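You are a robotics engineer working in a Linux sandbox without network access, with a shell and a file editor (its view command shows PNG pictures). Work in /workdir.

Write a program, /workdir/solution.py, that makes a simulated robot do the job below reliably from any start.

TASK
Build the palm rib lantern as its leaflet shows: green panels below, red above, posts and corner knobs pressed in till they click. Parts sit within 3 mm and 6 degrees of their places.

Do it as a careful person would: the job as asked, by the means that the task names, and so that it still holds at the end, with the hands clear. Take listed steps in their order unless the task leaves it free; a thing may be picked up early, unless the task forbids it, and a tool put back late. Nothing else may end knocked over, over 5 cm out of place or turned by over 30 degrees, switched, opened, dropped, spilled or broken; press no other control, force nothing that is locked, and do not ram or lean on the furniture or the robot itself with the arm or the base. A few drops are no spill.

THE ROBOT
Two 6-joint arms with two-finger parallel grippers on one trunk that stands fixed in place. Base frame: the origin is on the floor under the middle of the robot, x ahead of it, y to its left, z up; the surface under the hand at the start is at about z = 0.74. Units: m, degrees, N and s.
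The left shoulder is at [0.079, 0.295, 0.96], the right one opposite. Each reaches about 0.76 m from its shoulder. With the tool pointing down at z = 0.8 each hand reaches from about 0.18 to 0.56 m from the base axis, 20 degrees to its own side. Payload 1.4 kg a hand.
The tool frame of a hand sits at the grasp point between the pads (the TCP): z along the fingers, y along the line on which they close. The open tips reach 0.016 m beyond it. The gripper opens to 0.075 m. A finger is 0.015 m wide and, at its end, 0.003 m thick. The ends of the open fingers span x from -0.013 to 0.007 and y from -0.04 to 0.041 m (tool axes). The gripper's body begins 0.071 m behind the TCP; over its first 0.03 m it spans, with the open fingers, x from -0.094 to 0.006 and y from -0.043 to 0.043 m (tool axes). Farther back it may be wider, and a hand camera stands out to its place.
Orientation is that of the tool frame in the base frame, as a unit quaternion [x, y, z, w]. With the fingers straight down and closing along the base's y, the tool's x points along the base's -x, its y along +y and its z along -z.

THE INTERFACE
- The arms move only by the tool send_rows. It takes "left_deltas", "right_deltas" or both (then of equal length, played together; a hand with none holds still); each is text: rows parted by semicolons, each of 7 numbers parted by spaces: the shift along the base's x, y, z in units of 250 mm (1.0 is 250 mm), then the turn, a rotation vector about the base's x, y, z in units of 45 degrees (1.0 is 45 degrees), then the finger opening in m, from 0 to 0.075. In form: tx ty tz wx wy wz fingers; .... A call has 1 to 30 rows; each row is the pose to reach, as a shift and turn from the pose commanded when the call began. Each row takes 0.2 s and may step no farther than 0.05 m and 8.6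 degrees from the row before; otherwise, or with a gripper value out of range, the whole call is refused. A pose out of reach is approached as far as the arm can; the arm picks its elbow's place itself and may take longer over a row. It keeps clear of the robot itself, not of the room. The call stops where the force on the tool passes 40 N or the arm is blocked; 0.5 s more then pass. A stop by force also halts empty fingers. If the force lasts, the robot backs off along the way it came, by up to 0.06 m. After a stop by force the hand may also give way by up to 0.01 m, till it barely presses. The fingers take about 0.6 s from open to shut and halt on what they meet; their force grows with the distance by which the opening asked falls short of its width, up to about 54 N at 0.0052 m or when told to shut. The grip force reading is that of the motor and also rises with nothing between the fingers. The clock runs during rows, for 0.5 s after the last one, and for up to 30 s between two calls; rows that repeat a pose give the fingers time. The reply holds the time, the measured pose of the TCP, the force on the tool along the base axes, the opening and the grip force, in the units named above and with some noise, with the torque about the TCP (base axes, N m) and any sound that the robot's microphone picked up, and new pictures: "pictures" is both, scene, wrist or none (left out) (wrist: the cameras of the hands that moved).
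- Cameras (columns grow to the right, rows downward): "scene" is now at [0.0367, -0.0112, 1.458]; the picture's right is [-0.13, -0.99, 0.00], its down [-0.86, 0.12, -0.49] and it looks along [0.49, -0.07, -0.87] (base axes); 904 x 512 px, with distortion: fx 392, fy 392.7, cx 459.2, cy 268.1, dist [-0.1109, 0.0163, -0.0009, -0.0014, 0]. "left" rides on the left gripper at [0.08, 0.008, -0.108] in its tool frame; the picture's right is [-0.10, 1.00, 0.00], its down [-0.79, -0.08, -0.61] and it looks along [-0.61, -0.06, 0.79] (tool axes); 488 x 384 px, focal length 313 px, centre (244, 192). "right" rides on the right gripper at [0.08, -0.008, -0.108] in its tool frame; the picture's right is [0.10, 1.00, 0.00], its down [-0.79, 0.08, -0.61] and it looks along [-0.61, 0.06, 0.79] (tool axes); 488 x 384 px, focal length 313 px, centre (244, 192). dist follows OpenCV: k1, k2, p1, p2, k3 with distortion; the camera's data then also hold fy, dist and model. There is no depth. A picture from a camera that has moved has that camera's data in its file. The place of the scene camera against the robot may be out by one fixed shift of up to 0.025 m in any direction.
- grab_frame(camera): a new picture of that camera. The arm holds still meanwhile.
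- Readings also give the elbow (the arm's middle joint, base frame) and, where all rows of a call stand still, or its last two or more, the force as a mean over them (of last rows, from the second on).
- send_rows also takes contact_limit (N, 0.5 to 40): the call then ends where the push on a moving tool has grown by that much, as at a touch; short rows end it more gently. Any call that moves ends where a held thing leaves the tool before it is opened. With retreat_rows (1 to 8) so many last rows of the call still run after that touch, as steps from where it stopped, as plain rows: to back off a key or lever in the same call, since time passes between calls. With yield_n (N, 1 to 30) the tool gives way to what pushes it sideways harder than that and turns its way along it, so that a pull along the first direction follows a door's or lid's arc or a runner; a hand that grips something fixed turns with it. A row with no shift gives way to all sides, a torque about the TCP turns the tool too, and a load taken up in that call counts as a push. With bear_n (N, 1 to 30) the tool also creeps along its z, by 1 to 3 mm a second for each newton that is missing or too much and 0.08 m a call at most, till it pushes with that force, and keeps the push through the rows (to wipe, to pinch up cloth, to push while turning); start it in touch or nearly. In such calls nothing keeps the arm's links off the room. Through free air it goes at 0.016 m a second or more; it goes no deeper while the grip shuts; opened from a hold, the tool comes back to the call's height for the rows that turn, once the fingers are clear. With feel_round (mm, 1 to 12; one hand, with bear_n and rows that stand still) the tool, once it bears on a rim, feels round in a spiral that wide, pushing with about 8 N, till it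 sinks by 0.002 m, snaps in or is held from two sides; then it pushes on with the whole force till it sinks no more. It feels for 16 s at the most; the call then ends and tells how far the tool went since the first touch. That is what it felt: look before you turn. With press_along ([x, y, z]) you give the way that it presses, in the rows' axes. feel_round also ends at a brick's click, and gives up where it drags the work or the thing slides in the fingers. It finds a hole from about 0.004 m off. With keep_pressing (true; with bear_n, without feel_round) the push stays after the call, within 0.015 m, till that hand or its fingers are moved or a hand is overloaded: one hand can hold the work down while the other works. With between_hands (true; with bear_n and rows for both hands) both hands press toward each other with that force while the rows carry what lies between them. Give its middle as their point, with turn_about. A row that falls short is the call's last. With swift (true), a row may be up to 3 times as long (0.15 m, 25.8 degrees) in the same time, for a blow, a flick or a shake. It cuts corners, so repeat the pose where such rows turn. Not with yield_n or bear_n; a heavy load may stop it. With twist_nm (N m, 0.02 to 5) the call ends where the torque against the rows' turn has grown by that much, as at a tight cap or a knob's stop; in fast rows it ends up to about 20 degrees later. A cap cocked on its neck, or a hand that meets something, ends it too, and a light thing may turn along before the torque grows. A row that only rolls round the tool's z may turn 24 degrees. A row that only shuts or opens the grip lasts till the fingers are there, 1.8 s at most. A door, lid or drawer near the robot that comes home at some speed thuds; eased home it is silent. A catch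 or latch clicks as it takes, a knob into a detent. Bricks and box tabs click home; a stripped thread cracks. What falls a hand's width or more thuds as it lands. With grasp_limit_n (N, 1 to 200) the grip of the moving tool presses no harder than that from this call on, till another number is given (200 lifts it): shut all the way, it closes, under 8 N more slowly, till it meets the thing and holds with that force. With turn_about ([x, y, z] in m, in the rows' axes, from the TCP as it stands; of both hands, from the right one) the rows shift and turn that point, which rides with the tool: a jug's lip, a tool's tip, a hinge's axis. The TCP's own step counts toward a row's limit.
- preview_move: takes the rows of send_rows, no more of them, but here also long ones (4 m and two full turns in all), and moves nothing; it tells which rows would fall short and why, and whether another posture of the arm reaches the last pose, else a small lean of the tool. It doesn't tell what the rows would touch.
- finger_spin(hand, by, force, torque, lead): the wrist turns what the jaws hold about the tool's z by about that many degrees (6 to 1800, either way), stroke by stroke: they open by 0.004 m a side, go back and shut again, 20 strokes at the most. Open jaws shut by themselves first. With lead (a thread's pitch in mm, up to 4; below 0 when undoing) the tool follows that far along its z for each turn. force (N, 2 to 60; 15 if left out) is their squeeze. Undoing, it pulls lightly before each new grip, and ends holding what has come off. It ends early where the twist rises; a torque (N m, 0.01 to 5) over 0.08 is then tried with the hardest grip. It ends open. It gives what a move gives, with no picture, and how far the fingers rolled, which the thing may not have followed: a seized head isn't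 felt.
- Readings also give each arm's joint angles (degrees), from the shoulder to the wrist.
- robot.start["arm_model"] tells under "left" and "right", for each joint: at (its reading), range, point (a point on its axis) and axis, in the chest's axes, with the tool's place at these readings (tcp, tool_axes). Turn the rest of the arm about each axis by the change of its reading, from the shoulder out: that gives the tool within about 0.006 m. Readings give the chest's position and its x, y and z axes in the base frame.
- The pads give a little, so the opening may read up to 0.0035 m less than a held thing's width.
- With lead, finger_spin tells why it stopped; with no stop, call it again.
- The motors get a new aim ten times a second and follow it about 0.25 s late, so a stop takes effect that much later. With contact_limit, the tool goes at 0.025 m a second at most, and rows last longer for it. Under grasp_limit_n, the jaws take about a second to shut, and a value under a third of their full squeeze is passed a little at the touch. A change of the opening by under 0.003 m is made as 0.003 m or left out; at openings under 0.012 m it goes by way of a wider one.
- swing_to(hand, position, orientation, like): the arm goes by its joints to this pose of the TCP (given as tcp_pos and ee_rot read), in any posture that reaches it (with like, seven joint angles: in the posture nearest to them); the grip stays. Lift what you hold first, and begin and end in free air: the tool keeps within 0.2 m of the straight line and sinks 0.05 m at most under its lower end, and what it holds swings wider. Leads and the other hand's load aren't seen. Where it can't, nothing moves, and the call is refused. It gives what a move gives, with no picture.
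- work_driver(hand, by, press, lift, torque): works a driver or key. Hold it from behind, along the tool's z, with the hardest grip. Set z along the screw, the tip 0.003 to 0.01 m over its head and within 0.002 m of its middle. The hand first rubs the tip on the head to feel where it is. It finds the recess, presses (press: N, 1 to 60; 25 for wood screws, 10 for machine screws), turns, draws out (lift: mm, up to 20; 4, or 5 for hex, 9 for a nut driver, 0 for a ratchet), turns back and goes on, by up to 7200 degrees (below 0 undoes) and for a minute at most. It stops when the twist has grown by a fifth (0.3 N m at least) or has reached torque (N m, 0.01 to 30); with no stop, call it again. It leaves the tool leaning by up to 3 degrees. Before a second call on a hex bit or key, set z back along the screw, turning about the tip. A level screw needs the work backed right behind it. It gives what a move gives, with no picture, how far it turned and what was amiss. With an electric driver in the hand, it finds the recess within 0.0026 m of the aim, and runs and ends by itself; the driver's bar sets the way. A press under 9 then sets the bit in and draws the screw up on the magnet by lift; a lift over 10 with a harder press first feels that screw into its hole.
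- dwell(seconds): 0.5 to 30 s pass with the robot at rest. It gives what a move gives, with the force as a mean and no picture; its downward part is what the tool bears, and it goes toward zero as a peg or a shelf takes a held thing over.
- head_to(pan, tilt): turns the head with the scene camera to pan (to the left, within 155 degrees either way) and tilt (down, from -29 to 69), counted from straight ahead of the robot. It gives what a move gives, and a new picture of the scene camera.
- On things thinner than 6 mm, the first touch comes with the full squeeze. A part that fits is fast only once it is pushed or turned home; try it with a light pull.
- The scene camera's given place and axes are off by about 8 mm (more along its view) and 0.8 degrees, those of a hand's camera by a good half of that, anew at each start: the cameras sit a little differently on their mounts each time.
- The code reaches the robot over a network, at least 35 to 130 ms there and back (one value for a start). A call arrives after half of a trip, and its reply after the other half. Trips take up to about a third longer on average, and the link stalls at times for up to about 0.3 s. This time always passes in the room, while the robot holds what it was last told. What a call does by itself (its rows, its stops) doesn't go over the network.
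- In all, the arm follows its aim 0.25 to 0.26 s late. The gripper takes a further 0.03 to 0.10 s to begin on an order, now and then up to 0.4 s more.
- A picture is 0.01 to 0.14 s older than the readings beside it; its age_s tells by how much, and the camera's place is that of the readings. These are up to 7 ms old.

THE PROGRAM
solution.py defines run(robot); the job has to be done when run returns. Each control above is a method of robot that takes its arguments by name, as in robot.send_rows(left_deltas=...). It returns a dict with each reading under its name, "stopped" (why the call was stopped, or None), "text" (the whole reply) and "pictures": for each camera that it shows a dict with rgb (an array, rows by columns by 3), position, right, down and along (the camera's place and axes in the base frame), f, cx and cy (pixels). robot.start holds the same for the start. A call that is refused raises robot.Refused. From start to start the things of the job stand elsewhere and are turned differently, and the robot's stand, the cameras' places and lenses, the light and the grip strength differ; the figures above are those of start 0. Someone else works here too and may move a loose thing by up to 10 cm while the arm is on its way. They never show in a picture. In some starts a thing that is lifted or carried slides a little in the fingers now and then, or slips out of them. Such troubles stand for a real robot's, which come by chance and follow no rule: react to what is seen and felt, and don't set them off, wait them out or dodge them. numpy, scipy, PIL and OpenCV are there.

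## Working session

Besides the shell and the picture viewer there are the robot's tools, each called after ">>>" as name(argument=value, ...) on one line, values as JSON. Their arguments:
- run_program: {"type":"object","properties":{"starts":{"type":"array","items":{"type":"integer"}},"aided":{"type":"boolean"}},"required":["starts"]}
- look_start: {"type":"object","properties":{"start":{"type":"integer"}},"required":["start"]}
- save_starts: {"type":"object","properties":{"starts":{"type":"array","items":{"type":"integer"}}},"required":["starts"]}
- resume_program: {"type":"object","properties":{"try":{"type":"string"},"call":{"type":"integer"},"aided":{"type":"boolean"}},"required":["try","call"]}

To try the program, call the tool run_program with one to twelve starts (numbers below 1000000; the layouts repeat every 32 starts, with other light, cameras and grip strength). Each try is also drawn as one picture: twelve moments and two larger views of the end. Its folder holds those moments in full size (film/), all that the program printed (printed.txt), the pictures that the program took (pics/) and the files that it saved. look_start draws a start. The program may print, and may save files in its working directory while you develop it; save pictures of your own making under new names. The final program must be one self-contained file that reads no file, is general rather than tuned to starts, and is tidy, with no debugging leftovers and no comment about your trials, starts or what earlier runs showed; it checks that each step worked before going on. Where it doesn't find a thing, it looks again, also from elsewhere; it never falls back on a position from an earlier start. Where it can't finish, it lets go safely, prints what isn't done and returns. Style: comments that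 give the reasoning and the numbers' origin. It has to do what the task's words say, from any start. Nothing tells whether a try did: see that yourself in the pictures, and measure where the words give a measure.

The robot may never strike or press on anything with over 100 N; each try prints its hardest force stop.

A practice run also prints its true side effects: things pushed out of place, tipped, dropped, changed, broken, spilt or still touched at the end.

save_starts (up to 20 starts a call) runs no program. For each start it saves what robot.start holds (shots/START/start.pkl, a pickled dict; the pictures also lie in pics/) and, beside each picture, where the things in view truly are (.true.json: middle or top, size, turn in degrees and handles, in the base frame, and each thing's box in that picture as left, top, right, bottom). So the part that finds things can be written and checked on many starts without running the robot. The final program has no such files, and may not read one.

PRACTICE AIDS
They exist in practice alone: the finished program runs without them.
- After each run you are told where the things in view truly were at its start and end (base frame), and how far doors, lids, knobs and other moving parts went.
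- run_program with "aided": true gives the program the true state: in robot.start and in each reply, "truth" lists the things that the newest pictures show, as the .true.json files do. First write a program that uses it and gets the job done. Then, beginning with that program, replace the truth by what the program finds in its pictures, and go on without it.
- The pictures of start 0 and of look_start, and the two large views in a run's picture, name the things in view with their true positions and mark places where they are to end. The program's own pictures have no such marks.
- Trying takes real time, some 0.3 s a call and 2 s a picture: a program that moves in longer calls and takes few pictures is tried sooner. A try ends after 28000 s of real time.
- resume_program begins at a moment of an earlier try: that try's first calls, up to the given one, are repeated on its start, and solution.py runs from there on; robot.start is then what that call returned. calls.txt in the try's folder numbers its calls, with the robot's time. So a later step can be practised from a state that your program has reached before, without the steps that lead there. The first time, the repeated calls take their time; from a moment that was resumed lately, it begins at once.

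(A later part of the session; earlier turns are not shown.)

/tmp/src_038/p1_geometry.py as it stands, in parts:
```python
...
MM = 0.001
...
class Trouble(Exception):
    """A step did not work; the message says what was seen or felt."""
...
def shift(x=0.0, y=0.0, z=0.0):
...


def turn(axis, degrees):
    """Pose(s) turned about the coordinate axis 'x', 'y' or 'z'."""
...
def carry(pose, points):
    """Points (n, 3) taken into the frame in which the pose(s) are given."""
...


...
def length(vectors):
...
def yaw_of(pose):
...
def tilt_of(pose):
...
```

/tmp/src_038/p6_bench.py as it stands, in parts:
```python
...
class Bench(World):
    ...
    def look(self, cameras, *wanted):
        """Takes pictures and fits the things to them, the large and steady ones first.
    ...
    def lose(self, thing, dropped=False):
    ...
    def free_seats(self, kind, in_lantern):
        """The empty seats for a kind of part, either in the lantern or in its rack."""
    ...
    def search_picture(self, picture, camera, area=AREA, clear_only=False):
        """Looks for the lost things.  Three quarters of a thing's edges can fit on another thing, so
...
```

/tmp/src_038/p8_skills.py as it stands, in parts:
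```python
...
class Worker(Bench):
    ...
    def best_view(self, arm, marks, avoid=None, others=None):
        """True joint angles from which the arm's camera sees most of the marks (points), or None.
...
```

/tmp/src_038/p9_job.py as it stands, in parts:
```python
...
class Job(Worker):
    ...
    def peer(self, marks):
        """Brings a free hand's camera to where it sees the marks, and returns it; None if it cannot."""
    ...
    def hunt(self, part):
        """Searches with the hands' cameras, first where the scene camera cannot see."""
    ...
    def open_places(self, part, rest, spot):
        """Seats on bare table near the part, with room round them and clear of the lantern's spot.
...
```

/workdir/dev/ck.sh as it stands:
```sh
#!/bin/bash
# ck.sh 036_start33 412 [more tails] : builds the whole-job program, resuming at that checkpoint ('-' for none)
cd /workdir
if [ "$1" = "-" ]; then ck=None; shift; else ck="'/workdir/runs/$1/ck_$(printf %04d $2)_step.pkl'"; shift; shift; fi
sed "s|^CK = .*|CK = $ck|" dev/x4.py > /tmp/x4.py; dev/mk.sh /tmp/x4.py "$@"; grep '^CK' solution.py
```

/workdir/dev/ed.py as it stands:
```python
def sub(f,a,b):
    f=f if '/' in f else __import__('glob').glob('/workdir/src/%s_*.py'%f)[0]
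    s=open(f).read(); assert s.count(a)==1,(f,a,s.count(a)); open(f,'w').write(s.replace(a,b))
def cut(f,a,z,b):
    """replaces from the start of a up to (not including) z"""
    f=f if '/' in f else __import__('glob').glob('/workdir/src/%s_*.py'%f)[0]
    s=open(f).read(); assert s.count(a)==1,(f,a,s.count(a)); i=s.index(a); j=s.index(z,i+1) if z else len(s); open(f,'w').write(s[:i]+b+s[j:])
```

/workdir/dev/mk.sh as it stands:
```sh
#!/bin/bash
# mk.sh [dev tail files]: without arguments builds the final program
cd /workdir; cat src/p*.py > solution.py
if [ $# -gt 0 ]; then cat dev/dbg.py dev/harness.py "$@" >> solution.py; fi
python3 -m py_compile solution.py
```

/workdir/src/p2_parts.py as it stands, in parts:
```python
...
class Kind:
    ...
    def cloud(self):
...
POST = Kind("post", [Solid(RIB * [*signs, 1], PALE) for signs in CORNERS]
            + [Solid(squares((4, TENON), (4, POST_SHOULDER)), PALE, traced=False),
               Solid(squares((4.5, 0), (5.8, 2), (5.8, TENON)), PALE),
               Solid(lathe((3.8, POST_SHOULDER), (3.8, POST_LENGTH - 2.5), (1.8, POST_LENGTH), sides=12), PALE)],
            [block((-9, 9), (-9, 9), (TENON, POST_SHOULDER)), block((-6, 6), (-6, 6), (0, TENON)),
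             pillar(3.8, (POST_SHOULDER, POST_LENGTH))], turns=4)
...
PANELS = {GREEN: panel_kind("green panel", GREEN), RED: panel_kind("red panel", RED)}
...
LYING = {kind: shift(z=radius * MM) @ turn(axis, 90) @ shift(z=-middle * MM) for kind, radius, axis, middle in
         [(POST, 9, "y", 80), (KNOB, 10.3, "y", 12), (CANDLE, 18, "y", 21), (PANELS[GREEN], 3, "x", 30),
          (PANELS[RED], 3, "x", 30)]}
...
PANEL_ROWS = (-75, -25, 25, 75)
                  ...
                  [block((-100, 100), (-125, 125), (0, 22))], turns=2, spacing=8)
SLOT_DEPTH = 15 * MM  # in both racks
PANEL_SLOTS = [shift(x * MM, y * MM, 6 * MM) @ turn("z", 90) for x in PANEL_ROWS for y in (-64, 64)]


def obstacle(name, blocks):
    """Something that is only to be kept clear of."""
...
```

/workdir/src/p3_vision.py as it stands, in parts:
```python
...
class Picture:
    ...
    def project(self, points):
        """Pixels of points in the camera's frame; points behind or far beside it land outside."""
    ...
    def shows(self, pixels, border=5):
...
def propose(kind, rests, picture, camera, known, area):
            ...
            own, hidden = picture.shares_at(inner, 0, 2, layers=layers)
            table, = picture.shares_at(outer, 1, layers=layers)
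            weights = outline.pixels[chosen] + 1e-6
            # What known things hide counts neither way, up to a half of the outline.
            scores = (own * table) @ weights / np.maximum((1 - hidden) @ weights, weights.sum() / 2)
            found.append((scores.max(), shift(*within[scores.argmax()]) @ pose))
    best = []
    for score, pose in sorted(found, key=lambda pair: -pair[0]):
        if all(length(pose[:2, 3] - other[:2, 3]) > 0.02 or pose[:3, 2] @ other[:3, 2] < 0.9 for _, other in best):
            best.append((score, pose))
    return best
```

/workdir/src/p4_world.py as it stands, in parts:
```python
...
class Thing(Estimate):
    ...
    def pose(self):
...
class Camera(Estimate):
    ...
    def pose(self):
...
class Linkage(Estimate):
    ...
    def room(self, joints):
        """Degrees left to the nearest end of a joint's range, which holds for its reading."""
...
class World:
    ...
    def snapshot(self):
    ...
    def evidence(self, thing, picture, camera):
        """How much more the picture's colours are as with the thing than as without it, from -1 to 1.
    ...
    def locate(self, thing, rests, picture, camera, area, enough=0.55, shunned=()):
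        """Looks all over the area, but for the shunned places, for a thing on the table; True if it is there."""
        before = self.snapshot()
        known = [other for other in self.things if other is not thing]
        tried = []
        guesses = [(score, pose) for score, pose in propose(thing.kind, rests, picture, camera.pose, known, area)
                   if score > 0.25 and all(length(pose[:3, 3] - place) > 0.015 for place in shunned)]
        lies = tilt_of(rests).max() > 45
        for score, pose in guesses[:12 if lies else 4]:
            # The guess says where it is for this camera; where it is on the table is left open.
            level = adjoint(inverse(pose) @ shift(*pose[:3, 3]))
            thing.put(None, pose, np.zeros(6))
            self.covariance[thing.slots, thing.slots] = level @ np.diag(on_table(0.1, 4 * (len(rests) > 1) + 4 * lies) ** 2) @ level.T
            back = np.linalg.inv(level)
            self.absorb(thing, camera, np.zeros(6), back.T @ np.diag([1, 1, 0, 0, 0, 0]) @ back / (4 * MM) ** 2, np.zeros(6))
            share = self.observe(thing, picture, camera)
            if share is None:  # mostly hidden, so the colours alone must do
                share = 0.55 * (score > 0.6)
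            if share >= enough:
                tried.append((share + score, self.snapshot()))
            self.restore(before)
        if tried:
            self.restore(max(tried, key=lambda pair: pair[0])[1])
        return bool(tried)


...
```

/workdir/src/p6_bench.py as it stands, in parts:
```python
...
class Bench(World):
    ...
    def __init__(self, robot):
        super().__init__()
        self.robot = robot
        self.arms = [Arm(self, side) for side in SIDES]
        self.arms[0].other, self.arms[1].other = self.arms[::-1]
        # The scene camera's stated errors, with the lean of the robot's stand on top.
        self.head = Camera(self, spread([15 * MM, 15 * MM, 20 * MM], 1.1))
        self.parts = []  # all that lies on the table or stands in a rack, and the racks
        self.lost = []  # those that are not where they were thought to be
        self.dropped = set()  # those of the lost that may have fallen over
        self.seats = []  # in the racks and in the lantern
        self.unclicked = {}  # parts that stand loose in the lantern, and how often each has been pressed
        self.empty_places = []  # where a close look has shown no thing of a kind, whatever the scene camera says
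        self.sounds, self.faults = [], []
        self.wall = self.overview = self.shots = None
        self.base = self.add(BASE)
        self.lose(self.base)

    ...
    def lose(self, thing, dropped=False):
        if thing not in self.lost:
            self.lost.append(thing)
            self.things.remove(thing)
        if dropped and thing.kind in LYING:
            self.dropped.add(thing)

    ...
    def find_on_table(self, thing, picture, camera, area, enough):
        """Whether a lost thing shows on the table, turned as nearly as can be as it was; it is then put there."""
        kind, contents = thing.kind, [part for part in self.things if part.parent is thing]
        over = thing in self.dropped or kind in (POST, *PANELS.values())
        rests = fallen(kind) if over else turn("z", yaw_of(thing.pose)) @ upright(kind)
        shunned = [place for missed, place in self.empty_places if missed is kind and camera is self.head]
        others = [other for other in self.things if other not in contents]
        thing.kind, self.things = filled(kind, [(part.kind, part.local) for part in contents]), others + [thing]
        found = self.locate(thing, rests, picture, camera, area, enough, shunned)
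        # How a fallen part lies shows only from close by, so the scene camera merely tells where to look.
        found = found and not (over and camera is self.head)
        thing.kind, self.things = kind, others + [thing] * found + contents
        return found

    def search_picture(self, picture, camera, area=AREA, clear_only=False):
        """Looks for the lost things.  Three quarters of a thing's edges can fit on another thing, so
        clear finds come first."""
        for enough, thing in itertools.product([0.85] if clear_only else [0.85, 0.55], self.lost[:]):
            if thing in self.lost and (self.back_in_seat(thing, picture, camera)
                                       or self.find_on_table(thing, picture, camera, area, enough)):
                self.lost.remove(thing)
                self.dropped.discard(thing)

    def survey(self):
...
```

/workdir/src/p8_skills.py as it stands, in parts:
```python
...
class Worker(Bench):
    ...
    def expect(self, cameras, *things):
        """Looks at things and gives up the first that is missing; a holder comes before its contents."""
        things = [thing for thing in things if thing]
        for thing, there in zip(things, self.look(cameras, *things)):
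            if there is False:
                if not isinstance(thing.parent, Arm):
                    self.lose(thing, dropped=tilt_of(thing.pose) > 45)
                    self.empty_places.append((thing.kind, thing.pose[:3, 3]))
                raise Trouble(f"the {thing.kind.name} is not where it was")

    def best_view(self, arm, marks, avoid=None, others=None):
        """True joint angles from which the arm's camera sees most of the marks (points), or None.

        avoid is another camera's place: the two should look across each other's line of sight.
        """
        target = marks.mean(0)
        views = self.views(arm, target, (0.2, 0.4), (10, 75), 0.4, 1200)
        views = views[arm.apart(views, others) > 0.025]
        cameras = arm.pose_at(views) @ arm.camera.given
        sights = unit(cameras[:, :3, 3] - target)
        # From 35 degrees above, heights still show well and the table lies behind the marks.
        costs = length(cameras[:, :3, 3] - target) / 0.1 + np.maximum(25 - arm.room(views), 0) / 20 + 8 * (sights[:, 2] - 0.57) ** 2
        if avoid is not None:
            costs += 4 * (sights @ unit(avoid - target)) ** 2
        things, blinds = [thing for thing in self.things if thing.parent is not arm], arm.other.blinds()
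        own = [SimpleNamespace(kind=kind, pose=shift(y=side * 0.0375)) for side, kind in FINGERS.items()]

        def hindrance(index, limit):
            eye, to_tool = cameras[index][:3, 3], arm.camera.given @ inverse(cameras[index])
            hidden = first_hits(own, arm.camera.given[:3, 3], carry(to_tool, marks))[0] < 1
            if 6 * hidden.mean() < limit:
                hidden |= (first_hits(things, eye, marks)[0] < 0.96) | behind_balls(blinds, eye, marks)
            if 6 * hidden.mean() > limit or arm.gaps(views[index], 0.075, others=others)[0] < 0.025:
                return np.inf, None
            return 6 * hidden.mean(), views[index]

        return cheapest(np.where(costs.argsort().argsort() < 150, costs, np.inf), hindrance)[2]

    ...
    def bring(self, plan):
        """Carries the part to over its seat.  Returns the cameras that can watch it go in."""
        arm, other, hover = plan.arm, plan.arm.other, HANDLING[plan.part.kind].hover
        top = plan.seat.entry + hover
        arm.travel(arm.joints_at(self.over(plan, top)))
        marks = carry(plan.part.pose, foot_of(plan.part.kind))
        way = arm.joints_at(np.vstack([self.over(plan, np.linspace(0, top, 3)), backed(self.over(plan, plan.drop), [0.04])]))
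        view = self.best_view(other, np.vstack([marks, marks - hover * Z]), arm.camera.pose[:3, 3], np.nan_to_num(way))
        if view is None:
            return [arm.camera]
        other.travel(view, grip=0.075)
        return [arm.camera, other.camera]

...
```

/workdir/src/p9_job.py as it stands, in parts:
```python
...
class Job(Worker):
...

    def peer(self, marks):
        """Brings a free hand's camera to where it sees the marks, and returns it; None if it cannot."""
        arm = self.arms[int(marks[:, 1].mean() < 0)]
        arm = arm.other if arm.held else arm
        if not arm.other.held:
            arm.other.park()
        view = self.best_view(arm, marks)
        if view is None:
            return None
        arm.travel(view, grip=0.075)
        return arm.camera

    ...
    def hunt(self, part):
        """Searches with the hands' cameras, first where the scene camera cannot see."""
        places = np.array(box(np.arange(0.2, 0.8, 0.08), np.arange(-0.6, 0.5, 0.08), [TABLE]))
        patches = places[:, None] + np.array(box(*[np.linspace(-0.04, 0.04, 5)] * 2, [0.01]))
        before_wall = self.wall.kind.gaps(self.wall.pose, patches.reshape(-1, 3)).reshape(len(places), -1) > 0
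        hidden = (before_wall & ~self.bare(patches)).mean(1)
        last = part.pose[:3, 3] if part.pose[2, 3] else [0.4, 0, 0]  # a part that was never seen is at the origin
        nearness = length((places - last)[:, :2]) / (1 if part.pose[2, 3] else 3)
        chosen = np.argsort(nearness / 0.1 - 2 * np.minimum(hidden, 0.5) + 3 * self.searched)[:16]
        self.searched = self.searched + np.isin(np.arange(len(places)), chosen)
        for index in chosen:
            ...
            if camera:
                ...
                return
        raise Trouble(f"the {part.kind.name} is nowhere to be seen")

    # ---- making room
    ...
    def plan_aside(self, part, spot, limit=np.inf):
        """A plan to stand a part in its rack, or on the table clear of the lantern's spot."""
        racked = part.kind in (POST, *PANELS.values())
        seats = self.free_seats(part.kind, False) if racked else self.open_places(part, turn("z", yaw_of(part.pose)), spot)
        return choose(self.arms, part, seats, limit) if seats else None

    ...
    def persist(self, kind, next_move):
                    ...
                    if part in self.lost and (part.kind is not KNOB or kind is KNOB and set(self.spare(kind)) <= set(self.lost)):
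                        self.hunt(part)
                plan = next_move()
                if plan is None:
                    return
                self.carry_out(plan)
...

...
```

View /tmp/m_candle.png

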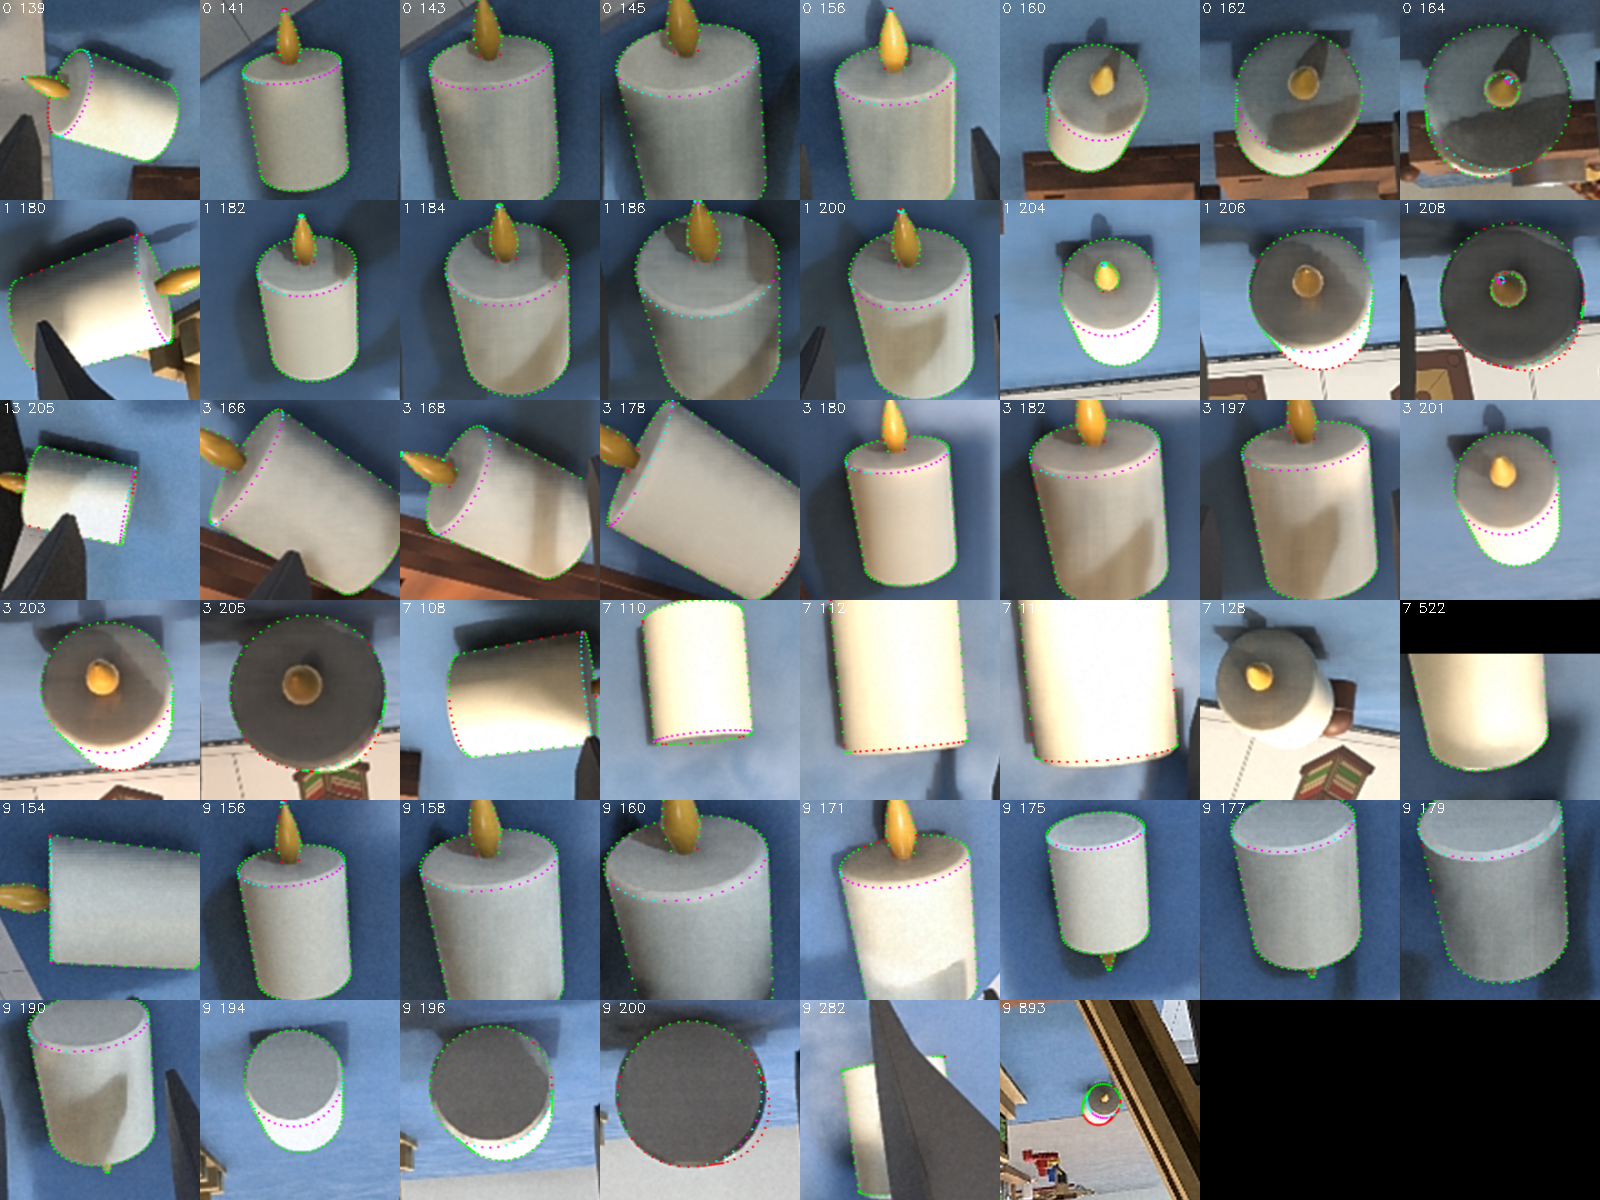

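```bash
cd /workdir; export OMP_NUM_THREADS=1 OPENBLAS_NUM_THREADS=1; cat > /tmp/e.py <<'E'
exec(open('/workdir/dev/ed.py').read())
sub('p2','''SLOT_DEPTH = 15 * MM  # in both racks
PANEL_SLOTS = [shift(x * MM, y * MM, 6 * MM) @ turn("z", 90) for x in PANEL_ROWS for y in (-64, 64)]
''','''PANEL_SLOTS = [shift(x * MM, y * MM, 6 * MM) @ turn("z", 90) for x in PANEL_ROWS for y in (-64, 64)]
SLOT_DEPTH = 15 * MM  # in both racks
RACKED = (POST, *PANELS.values())
''')
sub('p6','''        if dropped and thing.kind in LYING:''','''        if thing.kind in (LYING if dropped else RACKED):''')
sub('p6','''        self.dropped = set()  # those of the lost that may have fallen over''','''        self.dropped = set()  # those that may have fallen over, till it has been seen how they lie''')
sub('p6','''        over = thing in self.dropped or kind in (POST, *PANELS.values())
''','''        over = thing in self.dropped
''')
sub('p6','''                self.lost.remove(thing)
                self.dropped.discard(thing)
''','''                self.lost.remove(thing)
''')
sub('p8','''                    self.lose(thing, dropped=tilt_of(thing.pose) > 45)
                    self.empty_places.append((thing.kind, thing.pose[:3, 3]))
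''','''                    # What is missed twice in one place may well be there, but no longer standing.
                    place = thing.pose[:3, 3]
                    again = any(kind is thing.kind and length(place - other) < 0.05 for kind, other in self.empty_places)
                    self.lose(thing, dropped=again or tilt_of(thing.pose) > 45)
                    self.empty_places.append((thing.kind, place))
''')
sub('p8','''    def best_view(self, arm, marks, avoid=None, others=None):
        """True joint angles from which the arm's camera sees most of the marks (points), or None.

        avoid is another camera's place: the two should look across each other's line of sight.
        """
        target = marks.mean(0)
        views = self.views(arm, target, (0.2, 0.4), (10, 75), 0.4, 1200)
''','''    def best_view(self, arm, marks, elevation=35, avoid=None, others=None):
        """True joint angles from which the arm's camera sees most of the marks (points), or None.

        From 35 degrees above, heights still show well and the table lies behind the marks.
        avoid is another camera's place: the two should look across each other's line of sight.
        """
        target = marks.mean(0)
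        views = self.views(arm, target, (0.2, 0.4), (45 - elevation, 110 - elevation), 0.4, 1200)
''')
sub('p8','''        # From 35 degrees above, heights still show well and the table lies behind the marks.
        costs = length(cameras[:, :3, 3] - target) / 0.1 + np.maximum(25 - arm.room(views), 0) / 20 + 8 * (sights[:, 2] - 0.57) ** 2
''','''        costs = length(cameras[:, :3, 3] - target) / 0.1 + np.maximum(25 - arm.room(views), 0) / 20
        costs += ((np.degrees(np.arcsin(sights[:, 2])) - elevation) / 26) ** 2
''')
sub('p8','''self.best_view(other, np.vstack([marks, marks - hover * Z]), arm.camera.pose[:3, 3], np.nan_to_num(way))''',
 '''self.best_view(other, np.vstack([marks, marks - hover * Z]), avoid=arm.camera.pose[:3, 3],
                              others=np.nan_to_num(way))''')
sub('p9','''    def peer(self, marks):''','''    def peer(self, marks, **options):''')
sub('p9','''        view = self.best_view(arm, marks)''','''        view = self.best_view(arm, marks, **options)''')
sub('p9','''        raise Trouble(f"the {part.kind.name} is nowhere to be seen")
''','''        self.lose(part, dropped=True)
        raise Trouble(f"the {part.kind.name} is nowhere to be seen")

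    def examine(self, part):
        """Finds a fallen part anew from above: seen from one of its ends, it could lie either way round."""
        marks = carry(part.pose, part.kind.cloud[::1 + len(part.kind.cloud) // 20])
        camera = part.parent is None and self.peer(marks, elevation=80)
        if camera:
            self.lose(part)
            self.look([camera])
            self.search_picture(*self.shots[0], marks.mean(0)[:2, None] + [-0.12, 0.12])
            if part in self.lost:
                raise Trouble(f"the {part.kind.name} does not lie where it seemed to")
        self.dropped.remove(part)
''')
sub('p9','''                        self.hunt(part)
''','''                        self.hunt(part)
                for part in self.dropped - set(self.lost):
                    self.examine(part)
''')
sub('p9','''        racked = part.kind in (POST, *PANELS.values())
        seats = self.free_seats(part.kind, False) if racked else self.open_places(part, turn("z", yaw_of(part.pose)), spot)
''','''        if part.kind in RACKED:
            seats = self.free_seats(part.kind, False)
        else:
            seats = self.open_places(part, turn("z", yaw_of(part.pose)), spot)
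''')
E
python3 /tmp/e.py; (python3 dev/lytest.py post > /tmp/a.txt 2>&1 &  python3 dev/lytest.py panel > /tmp/b.txt 2>&1; wait); cat /tmp/a.txt /tmp/b.txt; cat dev/dryall.sh
```

```text
start17 397 tilt 90 | 0.85 err  3.6 tilt  89 head  146 share 0.98 2.2s
start17 401 tilt 90 | 0.85 err  6.8 tilt  89 head  -33 share 0.92 2.4s
start17 403 tilt 90 | 0.85 err  3.4 tilt  89 head  146 share 0.98 2.2s
start17 405 tilt 90 | 0.85 err 21.6 tilt  89 head  -33 share 0.84 1.8s
start3 384 tilt 90 | 0.85 err  7.1 tilt  89 head  111 share 0.98 3.0s
start3 388 tilt 90 | 0.85 err  7.5 tilt  89 head  111 share 0.92 2.6s
start3 390 tilt 90 | 0.85 err  7.4 tilt  89 head  111 share 0.94 2.5s
start0 415 tilt 0 | none
start0 417 tilt 0 | none
start0 426 tilt 0 | none
start0 503 tilt 62 | none
start0 554 tilt 62 | 0.55 err 13.1 tilt  89 head   68 share 0.64 3.1s
start1 449 tilt 0 | 0.55 err  2.7 tilt   0 head  -17 share 0.68 3.5s
start1 461 tilt 0 | 0.55 err  3.4 tilt   0 head  -12 share 0.73 3.5s
start1 468 tilt 0 | 0.85 err 100.1 tilt   0 head   55 share 0.99 2.3s
start1 486 tilt 0 | 0.55 err 37.8 tilt   0 head -168 share 0.75 2.5s
start1 493 tilt 0 | 0.85 err  3.6 tilt   0 head  -15 share 0.9 2.8s
start1 505 tilt 90 | 0.55 err  3.7 tilt  90 head   36 share 0.72 5.2s
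start1 580 tilt 90 | 0.55 err  3.7 tilt  89 head   36 share 0.63 4.2s
start1 649 tilt 90 | 0.55 err  4.0 tilt  90 head   35 share 0.7 4.1s
start1 697 tilt 90 | 0.55 err  3.6 tilt  89 head   35 share 0.69 5.7s
start13 457 tilt 90 | 0.55 err 17.0 tilt  89 head   69 share 0.71 5.4s
start13 522 tilt 90 | 0.85 err 17.4 tilt  90 head   69 share 0.84 1.2s
start13 767 tilt 90 | none
start3 452 tilt 90 | 0.55 err  7.0 tilt  90 head   62 share 0.67 6.0s
start3 454 tilt 90 | 0.55 err  7.9 tilt  90 head   62 share 0.71 3.2s
start3 456 tilt 90 | 0.55 err  7.7 tilt  90 head   62 share 0.64 4.0s
start3 458 tilt 90 | 0.85 err 98.3 tilt  90 head  -89 share 0.94 2.3s
start7 464 tilt 90 | 0.85 err 63.1 tilt   0 head  166 share 1.0 2.8s
start7 690 tilt 90 | 0.55 err 20.1 tilt  90 head   -1 share 0.69 2.0s
start7 809 tilt 90 | none
start9 1149 tilt 64 | 0.55 err 110.8 tilt  90 head   80 share 0.0 4.7s
start9 1203 tilt 64 | none
start9 1407 tilt 64 | 0.55 err 18.3 tilt  89 head   -2 share 0.77 2.7s
start9 1551 tilt 64 | 0.55 err 18.1 tilt  90 head   -1 share 0.78 3.0s
#!/bin/bash
cd /workdir; export OMP_NUM_THREADS=1 OPENBLAS_NUM_THREADS=1
python3 dev/dry.py $(seq 0 15) > /tmp/d1.txt 2>&1 &
python3 dev/dry.py $(seq 16 31) > /tmp/d2.txt 2>&1; wait; cat /tmp/d1.txt /tmp/d2.txt > /tmp/d.txt
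python3 - <<'E'
import re
for l in open('/tmp/d.txt'):
    w=l.split(); i=l.find('!!')
    print(*w[:2],*[x for x in (l[:i] if i>=0 else l).split()[2:] if '>' in x or (re.search(r':([\d.]+)',x) and float(re.search(r':([\d.]+)',x)[1])>5)], l[i:].strip()[:110] if i>=0 else '')
E
```

View /tmp/m_panel.png

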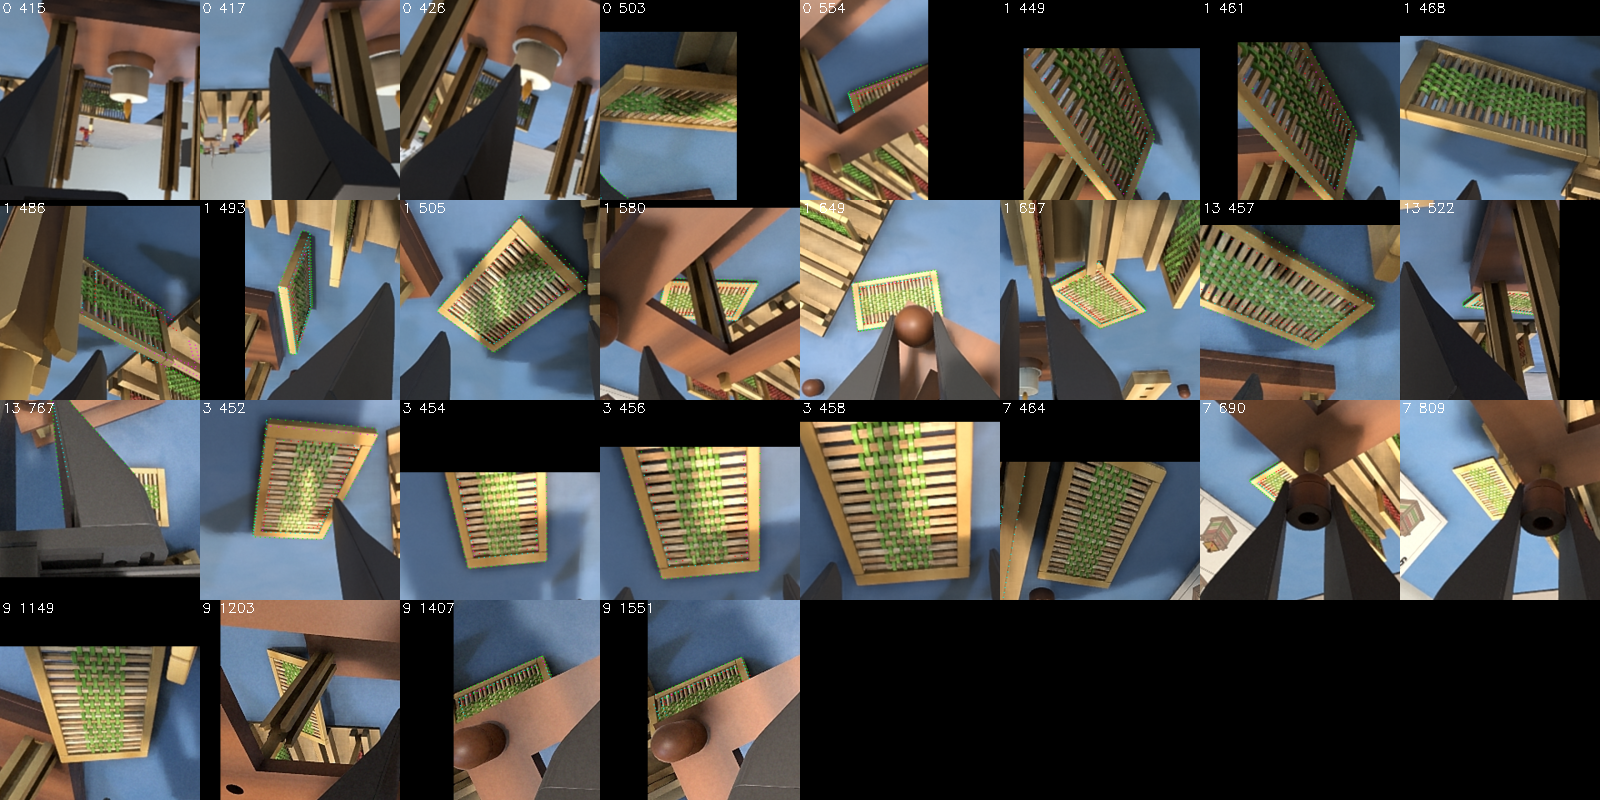

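```bash
cd /workdir; export OMP_NUM_THREADS=1 OPENBLAS_NUM_THREADS=1; cat > /tmp/e.py <<'E'
exec(open('/workdir/dev/ed.py').read())
sub('p3','''        if all(length(pose[:2, 3] - other[:2, 3]) > 0.02 or pose[:3, 2] @ other[:3, 2] < 0.9 for _, other in best):
''','''        # One edge that reaches into the picture would fit almost anywhere.
        shown = picture.shows(picture.project(carry(to_camera @ pose, kind.cloud))).mean() > 0.6
        if shown and all(length(pose[:2, 3] - other[:2, 3]) > 0.02 or pose[:3, 2] @ other[:3, 2] < 0.9 for _, other in best):
''')
sub('p4','''                tried.append((share + score, self.snapshot()))''','''                tried.append((share + score + (self.evidence(thing, picture, camera) or 0), self.snapshot()))''')
sub('p6','''        found = self.locate(thing, rests, picture, camera, area, enough, shunned)
''','''        found = self.locate(thing, rests, picture, camera, area, 0.55 if over else enough, shunned)
''')
E
python3 /tmp/e.py; (python3 dev/lytest.py post > /tmp/a.txt 2>&1 &  python3 dev/lytest.py panel > /tmp/b.txt 2>&1; wait); cat /tmp/a.txt /tmp/b.txt;  (python3 dev/lytest.py candle > /tmp/a.txt 2>&1 &  python3 dev/lytest.py knob > /tmp/b.txt 2>&1; wait); cat /tmp/a.txt /tmp/b.txt | awk '{printf "%s %s h%s e%s s%s; ", $1,$2,$12,$8,$14} END{print ""}'; dev/dryall.sh
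```

```text
start17 397 tilt 90 | 0.85 err  3.6 tilt  89 head  146 share 0.98 3.4s
start17 401 tilt 90 | 0.85 err  6.8 tilt  89 head  -33 share 0.92 3.0s
start17 403 tilt 90 | 0.85 err  3.4 tilt  89 head  146 share 0.98 3.1s
start17 405 tilt 90 | 0.85 err 19.9 tilt  89 head  -33 share 0.87 2.2s
start3 384 tilt 90 | 0.85 err  7.1 tilt  89 head  111 share 0.98 3.6s
start3 388 tilt 90 | 0.85 err  8.6 tilt  89 head  -68 share 0.77 3.0s
start3 390 tilt 90 | 0.85 err  7.4 tilt  89 head  111 share 0.92 2.7s
start0 415 tilt 0 | none
start0 417 tilt 0 | none
start0 426 tilt 0 | none
start0 503 tilt 62 | none
start0 554 tilt 62 | 0.85 err 28.0 tilt   0 head   -7 share 0.73 2.0s
start1 449 tilt 0 | 0.85 err  2.8 tilt   0 head  -17 share 0.69 2.0s
start1 461 tilt 0 | 0.85 err  3.5 tilt   0 head  -13 share 0.74 1.8s
start1 468 tilt 0 | 0.85 err  4.7 tilt   0 head -179 share 0.68 3.2s
start1 486 tilt 0 | 0.85 err  4.5 tilt   0 head -178 share 0.79 1.4s
start1 493 tilt 0 | 0.85 err  3.6 tilt   0 head  -15 share 0.9 2.9s
start1 505 tilt 90 | 0.85 err  3.7 tilt  90 head   36 share 0.72 2.8s
start1 580 tilt 90 | 0.85 err  3.7 tilt  89 head   36 share 0.63 2.1s
start1 649 tilt 90 | 0.85 err  4.0 tilt  90 head   36 share 0.72 2.2s
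start1 697 tilt 90 | 0.85 err  3.6 tilt  89 head   35 share 0.69 2.8s
start13 457 tilt 90 | 0.85 err 17.0 tilt  89 head   69 share 0.71 2.9s
start13 522 tilt 90 | 0.85 err 17.4 tilt  90 head   69 share 0.84 1.2s
start13 767 tilt 90 | none
start3 452 tilt 90 | 0.85 err  7.0 tilt  90 head   62 share 0.67 2.7s
start3 454 tilt 90 | none
start3 456 tilt 90 | 0.85 err  7.7 tilt  90 head   62 share 0.64 1.5s
start3 458 tilt 90 | 0.85 err  7.5 tilt  90 head   62 share 0.64 2.4s
start7 464 tilt 90 | 0.85 err 117.6 tilt   0 head  -11 share 0.59 2.7s
start7 690 tilt 90 | 0.85 err 20.1 tilt  90 head   -1 share 0.69 0.9s
start7 809 tilt 90 | none
start9 1149 tilt 64 | none
start9 1203 tilt 64 | none
start9 1407 tilt 64 | 0.85 err 18.3 tilt  89 head   -2 share 0.79 1.2s
start9 1551 tilt 64 | 0.85 err 18.1 tilt  90 head   -1 share 0.75 1.4s
start0 139 h150 e3.1 s0.9; start0 141 h150 e3.0 s0.95; start0 143 h150 e2.7 s0.96; start0 145 h150 e2.7 s0.96; start0 156 h88 e1.7 s0.98; start0 160 h88 e3.3 s0.95; start0 162 h88 e3.5 s0.95; start0 164 h88 e4.4 s0.89; start1 180 h155 e5.6 s0.88; start1 182 h154 e5.7 s0.96; start1 184 h154 e5.4 s0.96; start1 186 h154 e5.0 s0.99; start1 200 h179 e4.7 s0.95; start1 204 h-179 e4.1 s0.94; start1 206 h0 e19.5 s0.74; start1 208 h-179 e3.7 s0.61; start13 205 h175 e18.7 s0.87; start3 166 h164 e6.2 s0.93; start3 168 h164 e6.0 s0.95; start3 178 h164 e6.5 s0.9; start3 180 h164 e6.3 s0.95; start3 182 h164 e6.1 s0.94; start3 197 h179 e7.4 s0.93; start3 201 h0 e14.9 s0.94; start3 203 h179 e6.0 s0.84; start3 205 h179 e4.8 s0.75; start7 108 h-155 e18.7 s0.77; start7 110 h-155 e17.9 s0.93; start7 112 h-155 e18.0 s0.8; start7 114 h-155 e18.8 s0.77; start7 128 h e s; start7 522 h40 e6.2 s0.84; start9 154 h164 e3.0 s0.8; start9 156 h164 e2.7 s0.92; start9 158 h164 e2.5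 s0.97; start9 160 h164 e2.4 s0.91; start9 171 h-44 e2.8 s0.92; start9 175 h-45 e1.9 s0.98; start9 177 h-45 e2.3 s0.98; start9 179 h-45 e2.6 s0.96; start9 190 h0 e1.4 s0.98; start9 194 h0 e5.0 s0.97; start9 196 h0 e7.6 s0.94; start9 200 h9 e9.3 s0.47; start9 282 h78 e17.6 s1.0; start9 893 h-100 e8.8 s0.64; start1 614 h162 e5.0 s0.81; start1 616 h163 e4.5 s1.0; start1 618 h168 e4.4 s0.93; start1 620 h168 e4.8 s0.94; start1 633 h179 e3.7 s1.0; start1 638 h-2 e9.6 s0.93; start1 640 h0 e10.2 s0.76; start1 642 h0 e11.5 s0.68; start13 654 h108 e16.2 s1.0; start13 658 h110 e17.2 s0.96; start13 660 h110 e17.3 s0.91; start13 662 h110 e17.3 s0.91; start13 670 h110 e17.4 s1.0; start13 672 h111 e17.1 s0.96; start7 591 h-165 e25.2 s0.98; start7 595 h14 e19.8 s0.98; start7 597 h15 e19.7 s1.0; start7 599 h14 e19.9 s0.96; start9 1294 h43 e1.4 s1.0; start9 1297 h42 e1.1 s0.96; start9 1301 h42 e2.1 s0.92; start9 1303 h42 e5.0 s0.99; start9 1682 h-137 e2.7 s0.96; 
0 5s rooR:0.2/10>500,-540 basL:0.2/10>340,0 
1 5s rooR:0.0/10>480,-560 knoL:0.0/10>300,160 basL:0.3/10>340,0 
2 5s knoR:0.0/10>380,-379 basL:0.4/15>360,0 knoR:6.6/50>440,-299 
3 8s rooR:0.1/10>540,-319 canL:0.0/10>340,300 knoL:0.0/10>340,380 knoR:0.0/10>320,-359 basL:0.2/10>350,0 
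4 6s rooR:0.0/15>380,-540 knoR:0.0/10>320,-159 knoR:0.0/10>460,-119 knoL:0.0/10>380,220 basL:0.3/15>350,0 
5 8s rooR:0.0/10>440,-560 basL:0.3/10>340,15 knoR:4.4/15>260,-299 
6 12s rooR:0.2/10>420,-560 canL:0.0/10>300,300 cupR:0.0/10>300,120 basR:0.4/15>320,-45 
7 4s basR:0.3/10>340,-30 
8 6s knoL:0.0/10>300,160 basL:0.3/10>350,0 canR:6.1/40>380,-500 knoR:5.2/45>340,240 
9 4s rooR:0.1/10>380,-459 basL:0.4/10>310,-15 
10 7s rooR:0.1/10>380,-459 knoL:0.0/10>340,220 basL:0.1/10>340,30 knoR:9.0/52>500,-279 
11 6s rooR:0.1/10>500,-459 basL:0.4/10>340,-30 
12 6s knoR:0.1/10>440,-540 basR:0.3/10>360,-30 !!no candle can be reached [[641.0, 93.0]] posR:0.4/15 posR:0.1/15 posR:0.2/15 posR:0.2/15 greL:2.7/25/d8 greL
13 6s rooR:0.2/10>500,-379 knoL:0.1/10>320,160 knoR:0.0/10>380,-480 knoR:0.0/10>320,-359 knoR:0.1/10>320,-439 basL:0.2/10>340,0 
14 12s knoR:0.0/10>460,-399 cupL:3.0/10>380,520 knoR:0.5/20>540,-419 basL:0.2/10>320,45 
15 7s basL:0.3/10>340,-30 
16 9s canR:0.0/10>380,-379 knoL:0.0/10>340,380 knoR:0.0/10>480,-79 basL:0.2/10>350,0 cupL:5.6/45>320,-159 knoR:14.2/53>440,-379 
17 6s rooR:0.1/10>540,-359 basL:0.2/10>340,0 
18 13s basR:0.3/10>340,-15 
19 10s rooR:0.0/10>380,-480 knoR:0.1/10>340,-379 basL:0.3/10>360,15 
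20 11s canR:0.0/10>380,-299 knoL:0.2/10>440,400 basR:0.4/10>360,-30 
21 6s rooR:0.1/10>360,-359 cupR:0.0/10>380,-480 basL:0.2/10>310,45 
22 7s rooR:0.1/10>500,-459 knoL:0.0/10>320,440 basL:0.3/10>340,0 
23 10s cupR:0.0/10>440,-419 basL:0.2/10>340,0 
24 6s rooL:0.1/10>320,560 basL:0.2/10>340,30 
25 28s rooR:0.1/10>480,-439 basL:0.2/10>360,0 knoR:11.3/51>380,-459 
26 8s knoL:0.1/10>320,560 knoR:0.0/10>420,-379 basL:0.3/10>310,30 cupL:9.0/10>520,440 
27 7s rooR:0.0/10>440,-480 knoR:3.9/40>540,-419 basL:0.2/10>340,-30 
28 6s rooR:0.1/10>420,-560 cupL:0.0/10>340,300 knoL:1.7/30>340,-219 knoL:0.0/15>380,200 basL:0.2/15>350,15 
29 10s basL:0.3/10>360,45 rooR:2.0/5>440,-419 
30 5s rooR:0.0/10>480,-520 basL:0.2/10>330,0 
31 11s cupL:0.0/10>380,500 basR:0.3/10>350,45 
```

```bash
cd /workdir; dev/ck.sh -
```

```text
CK = None
```

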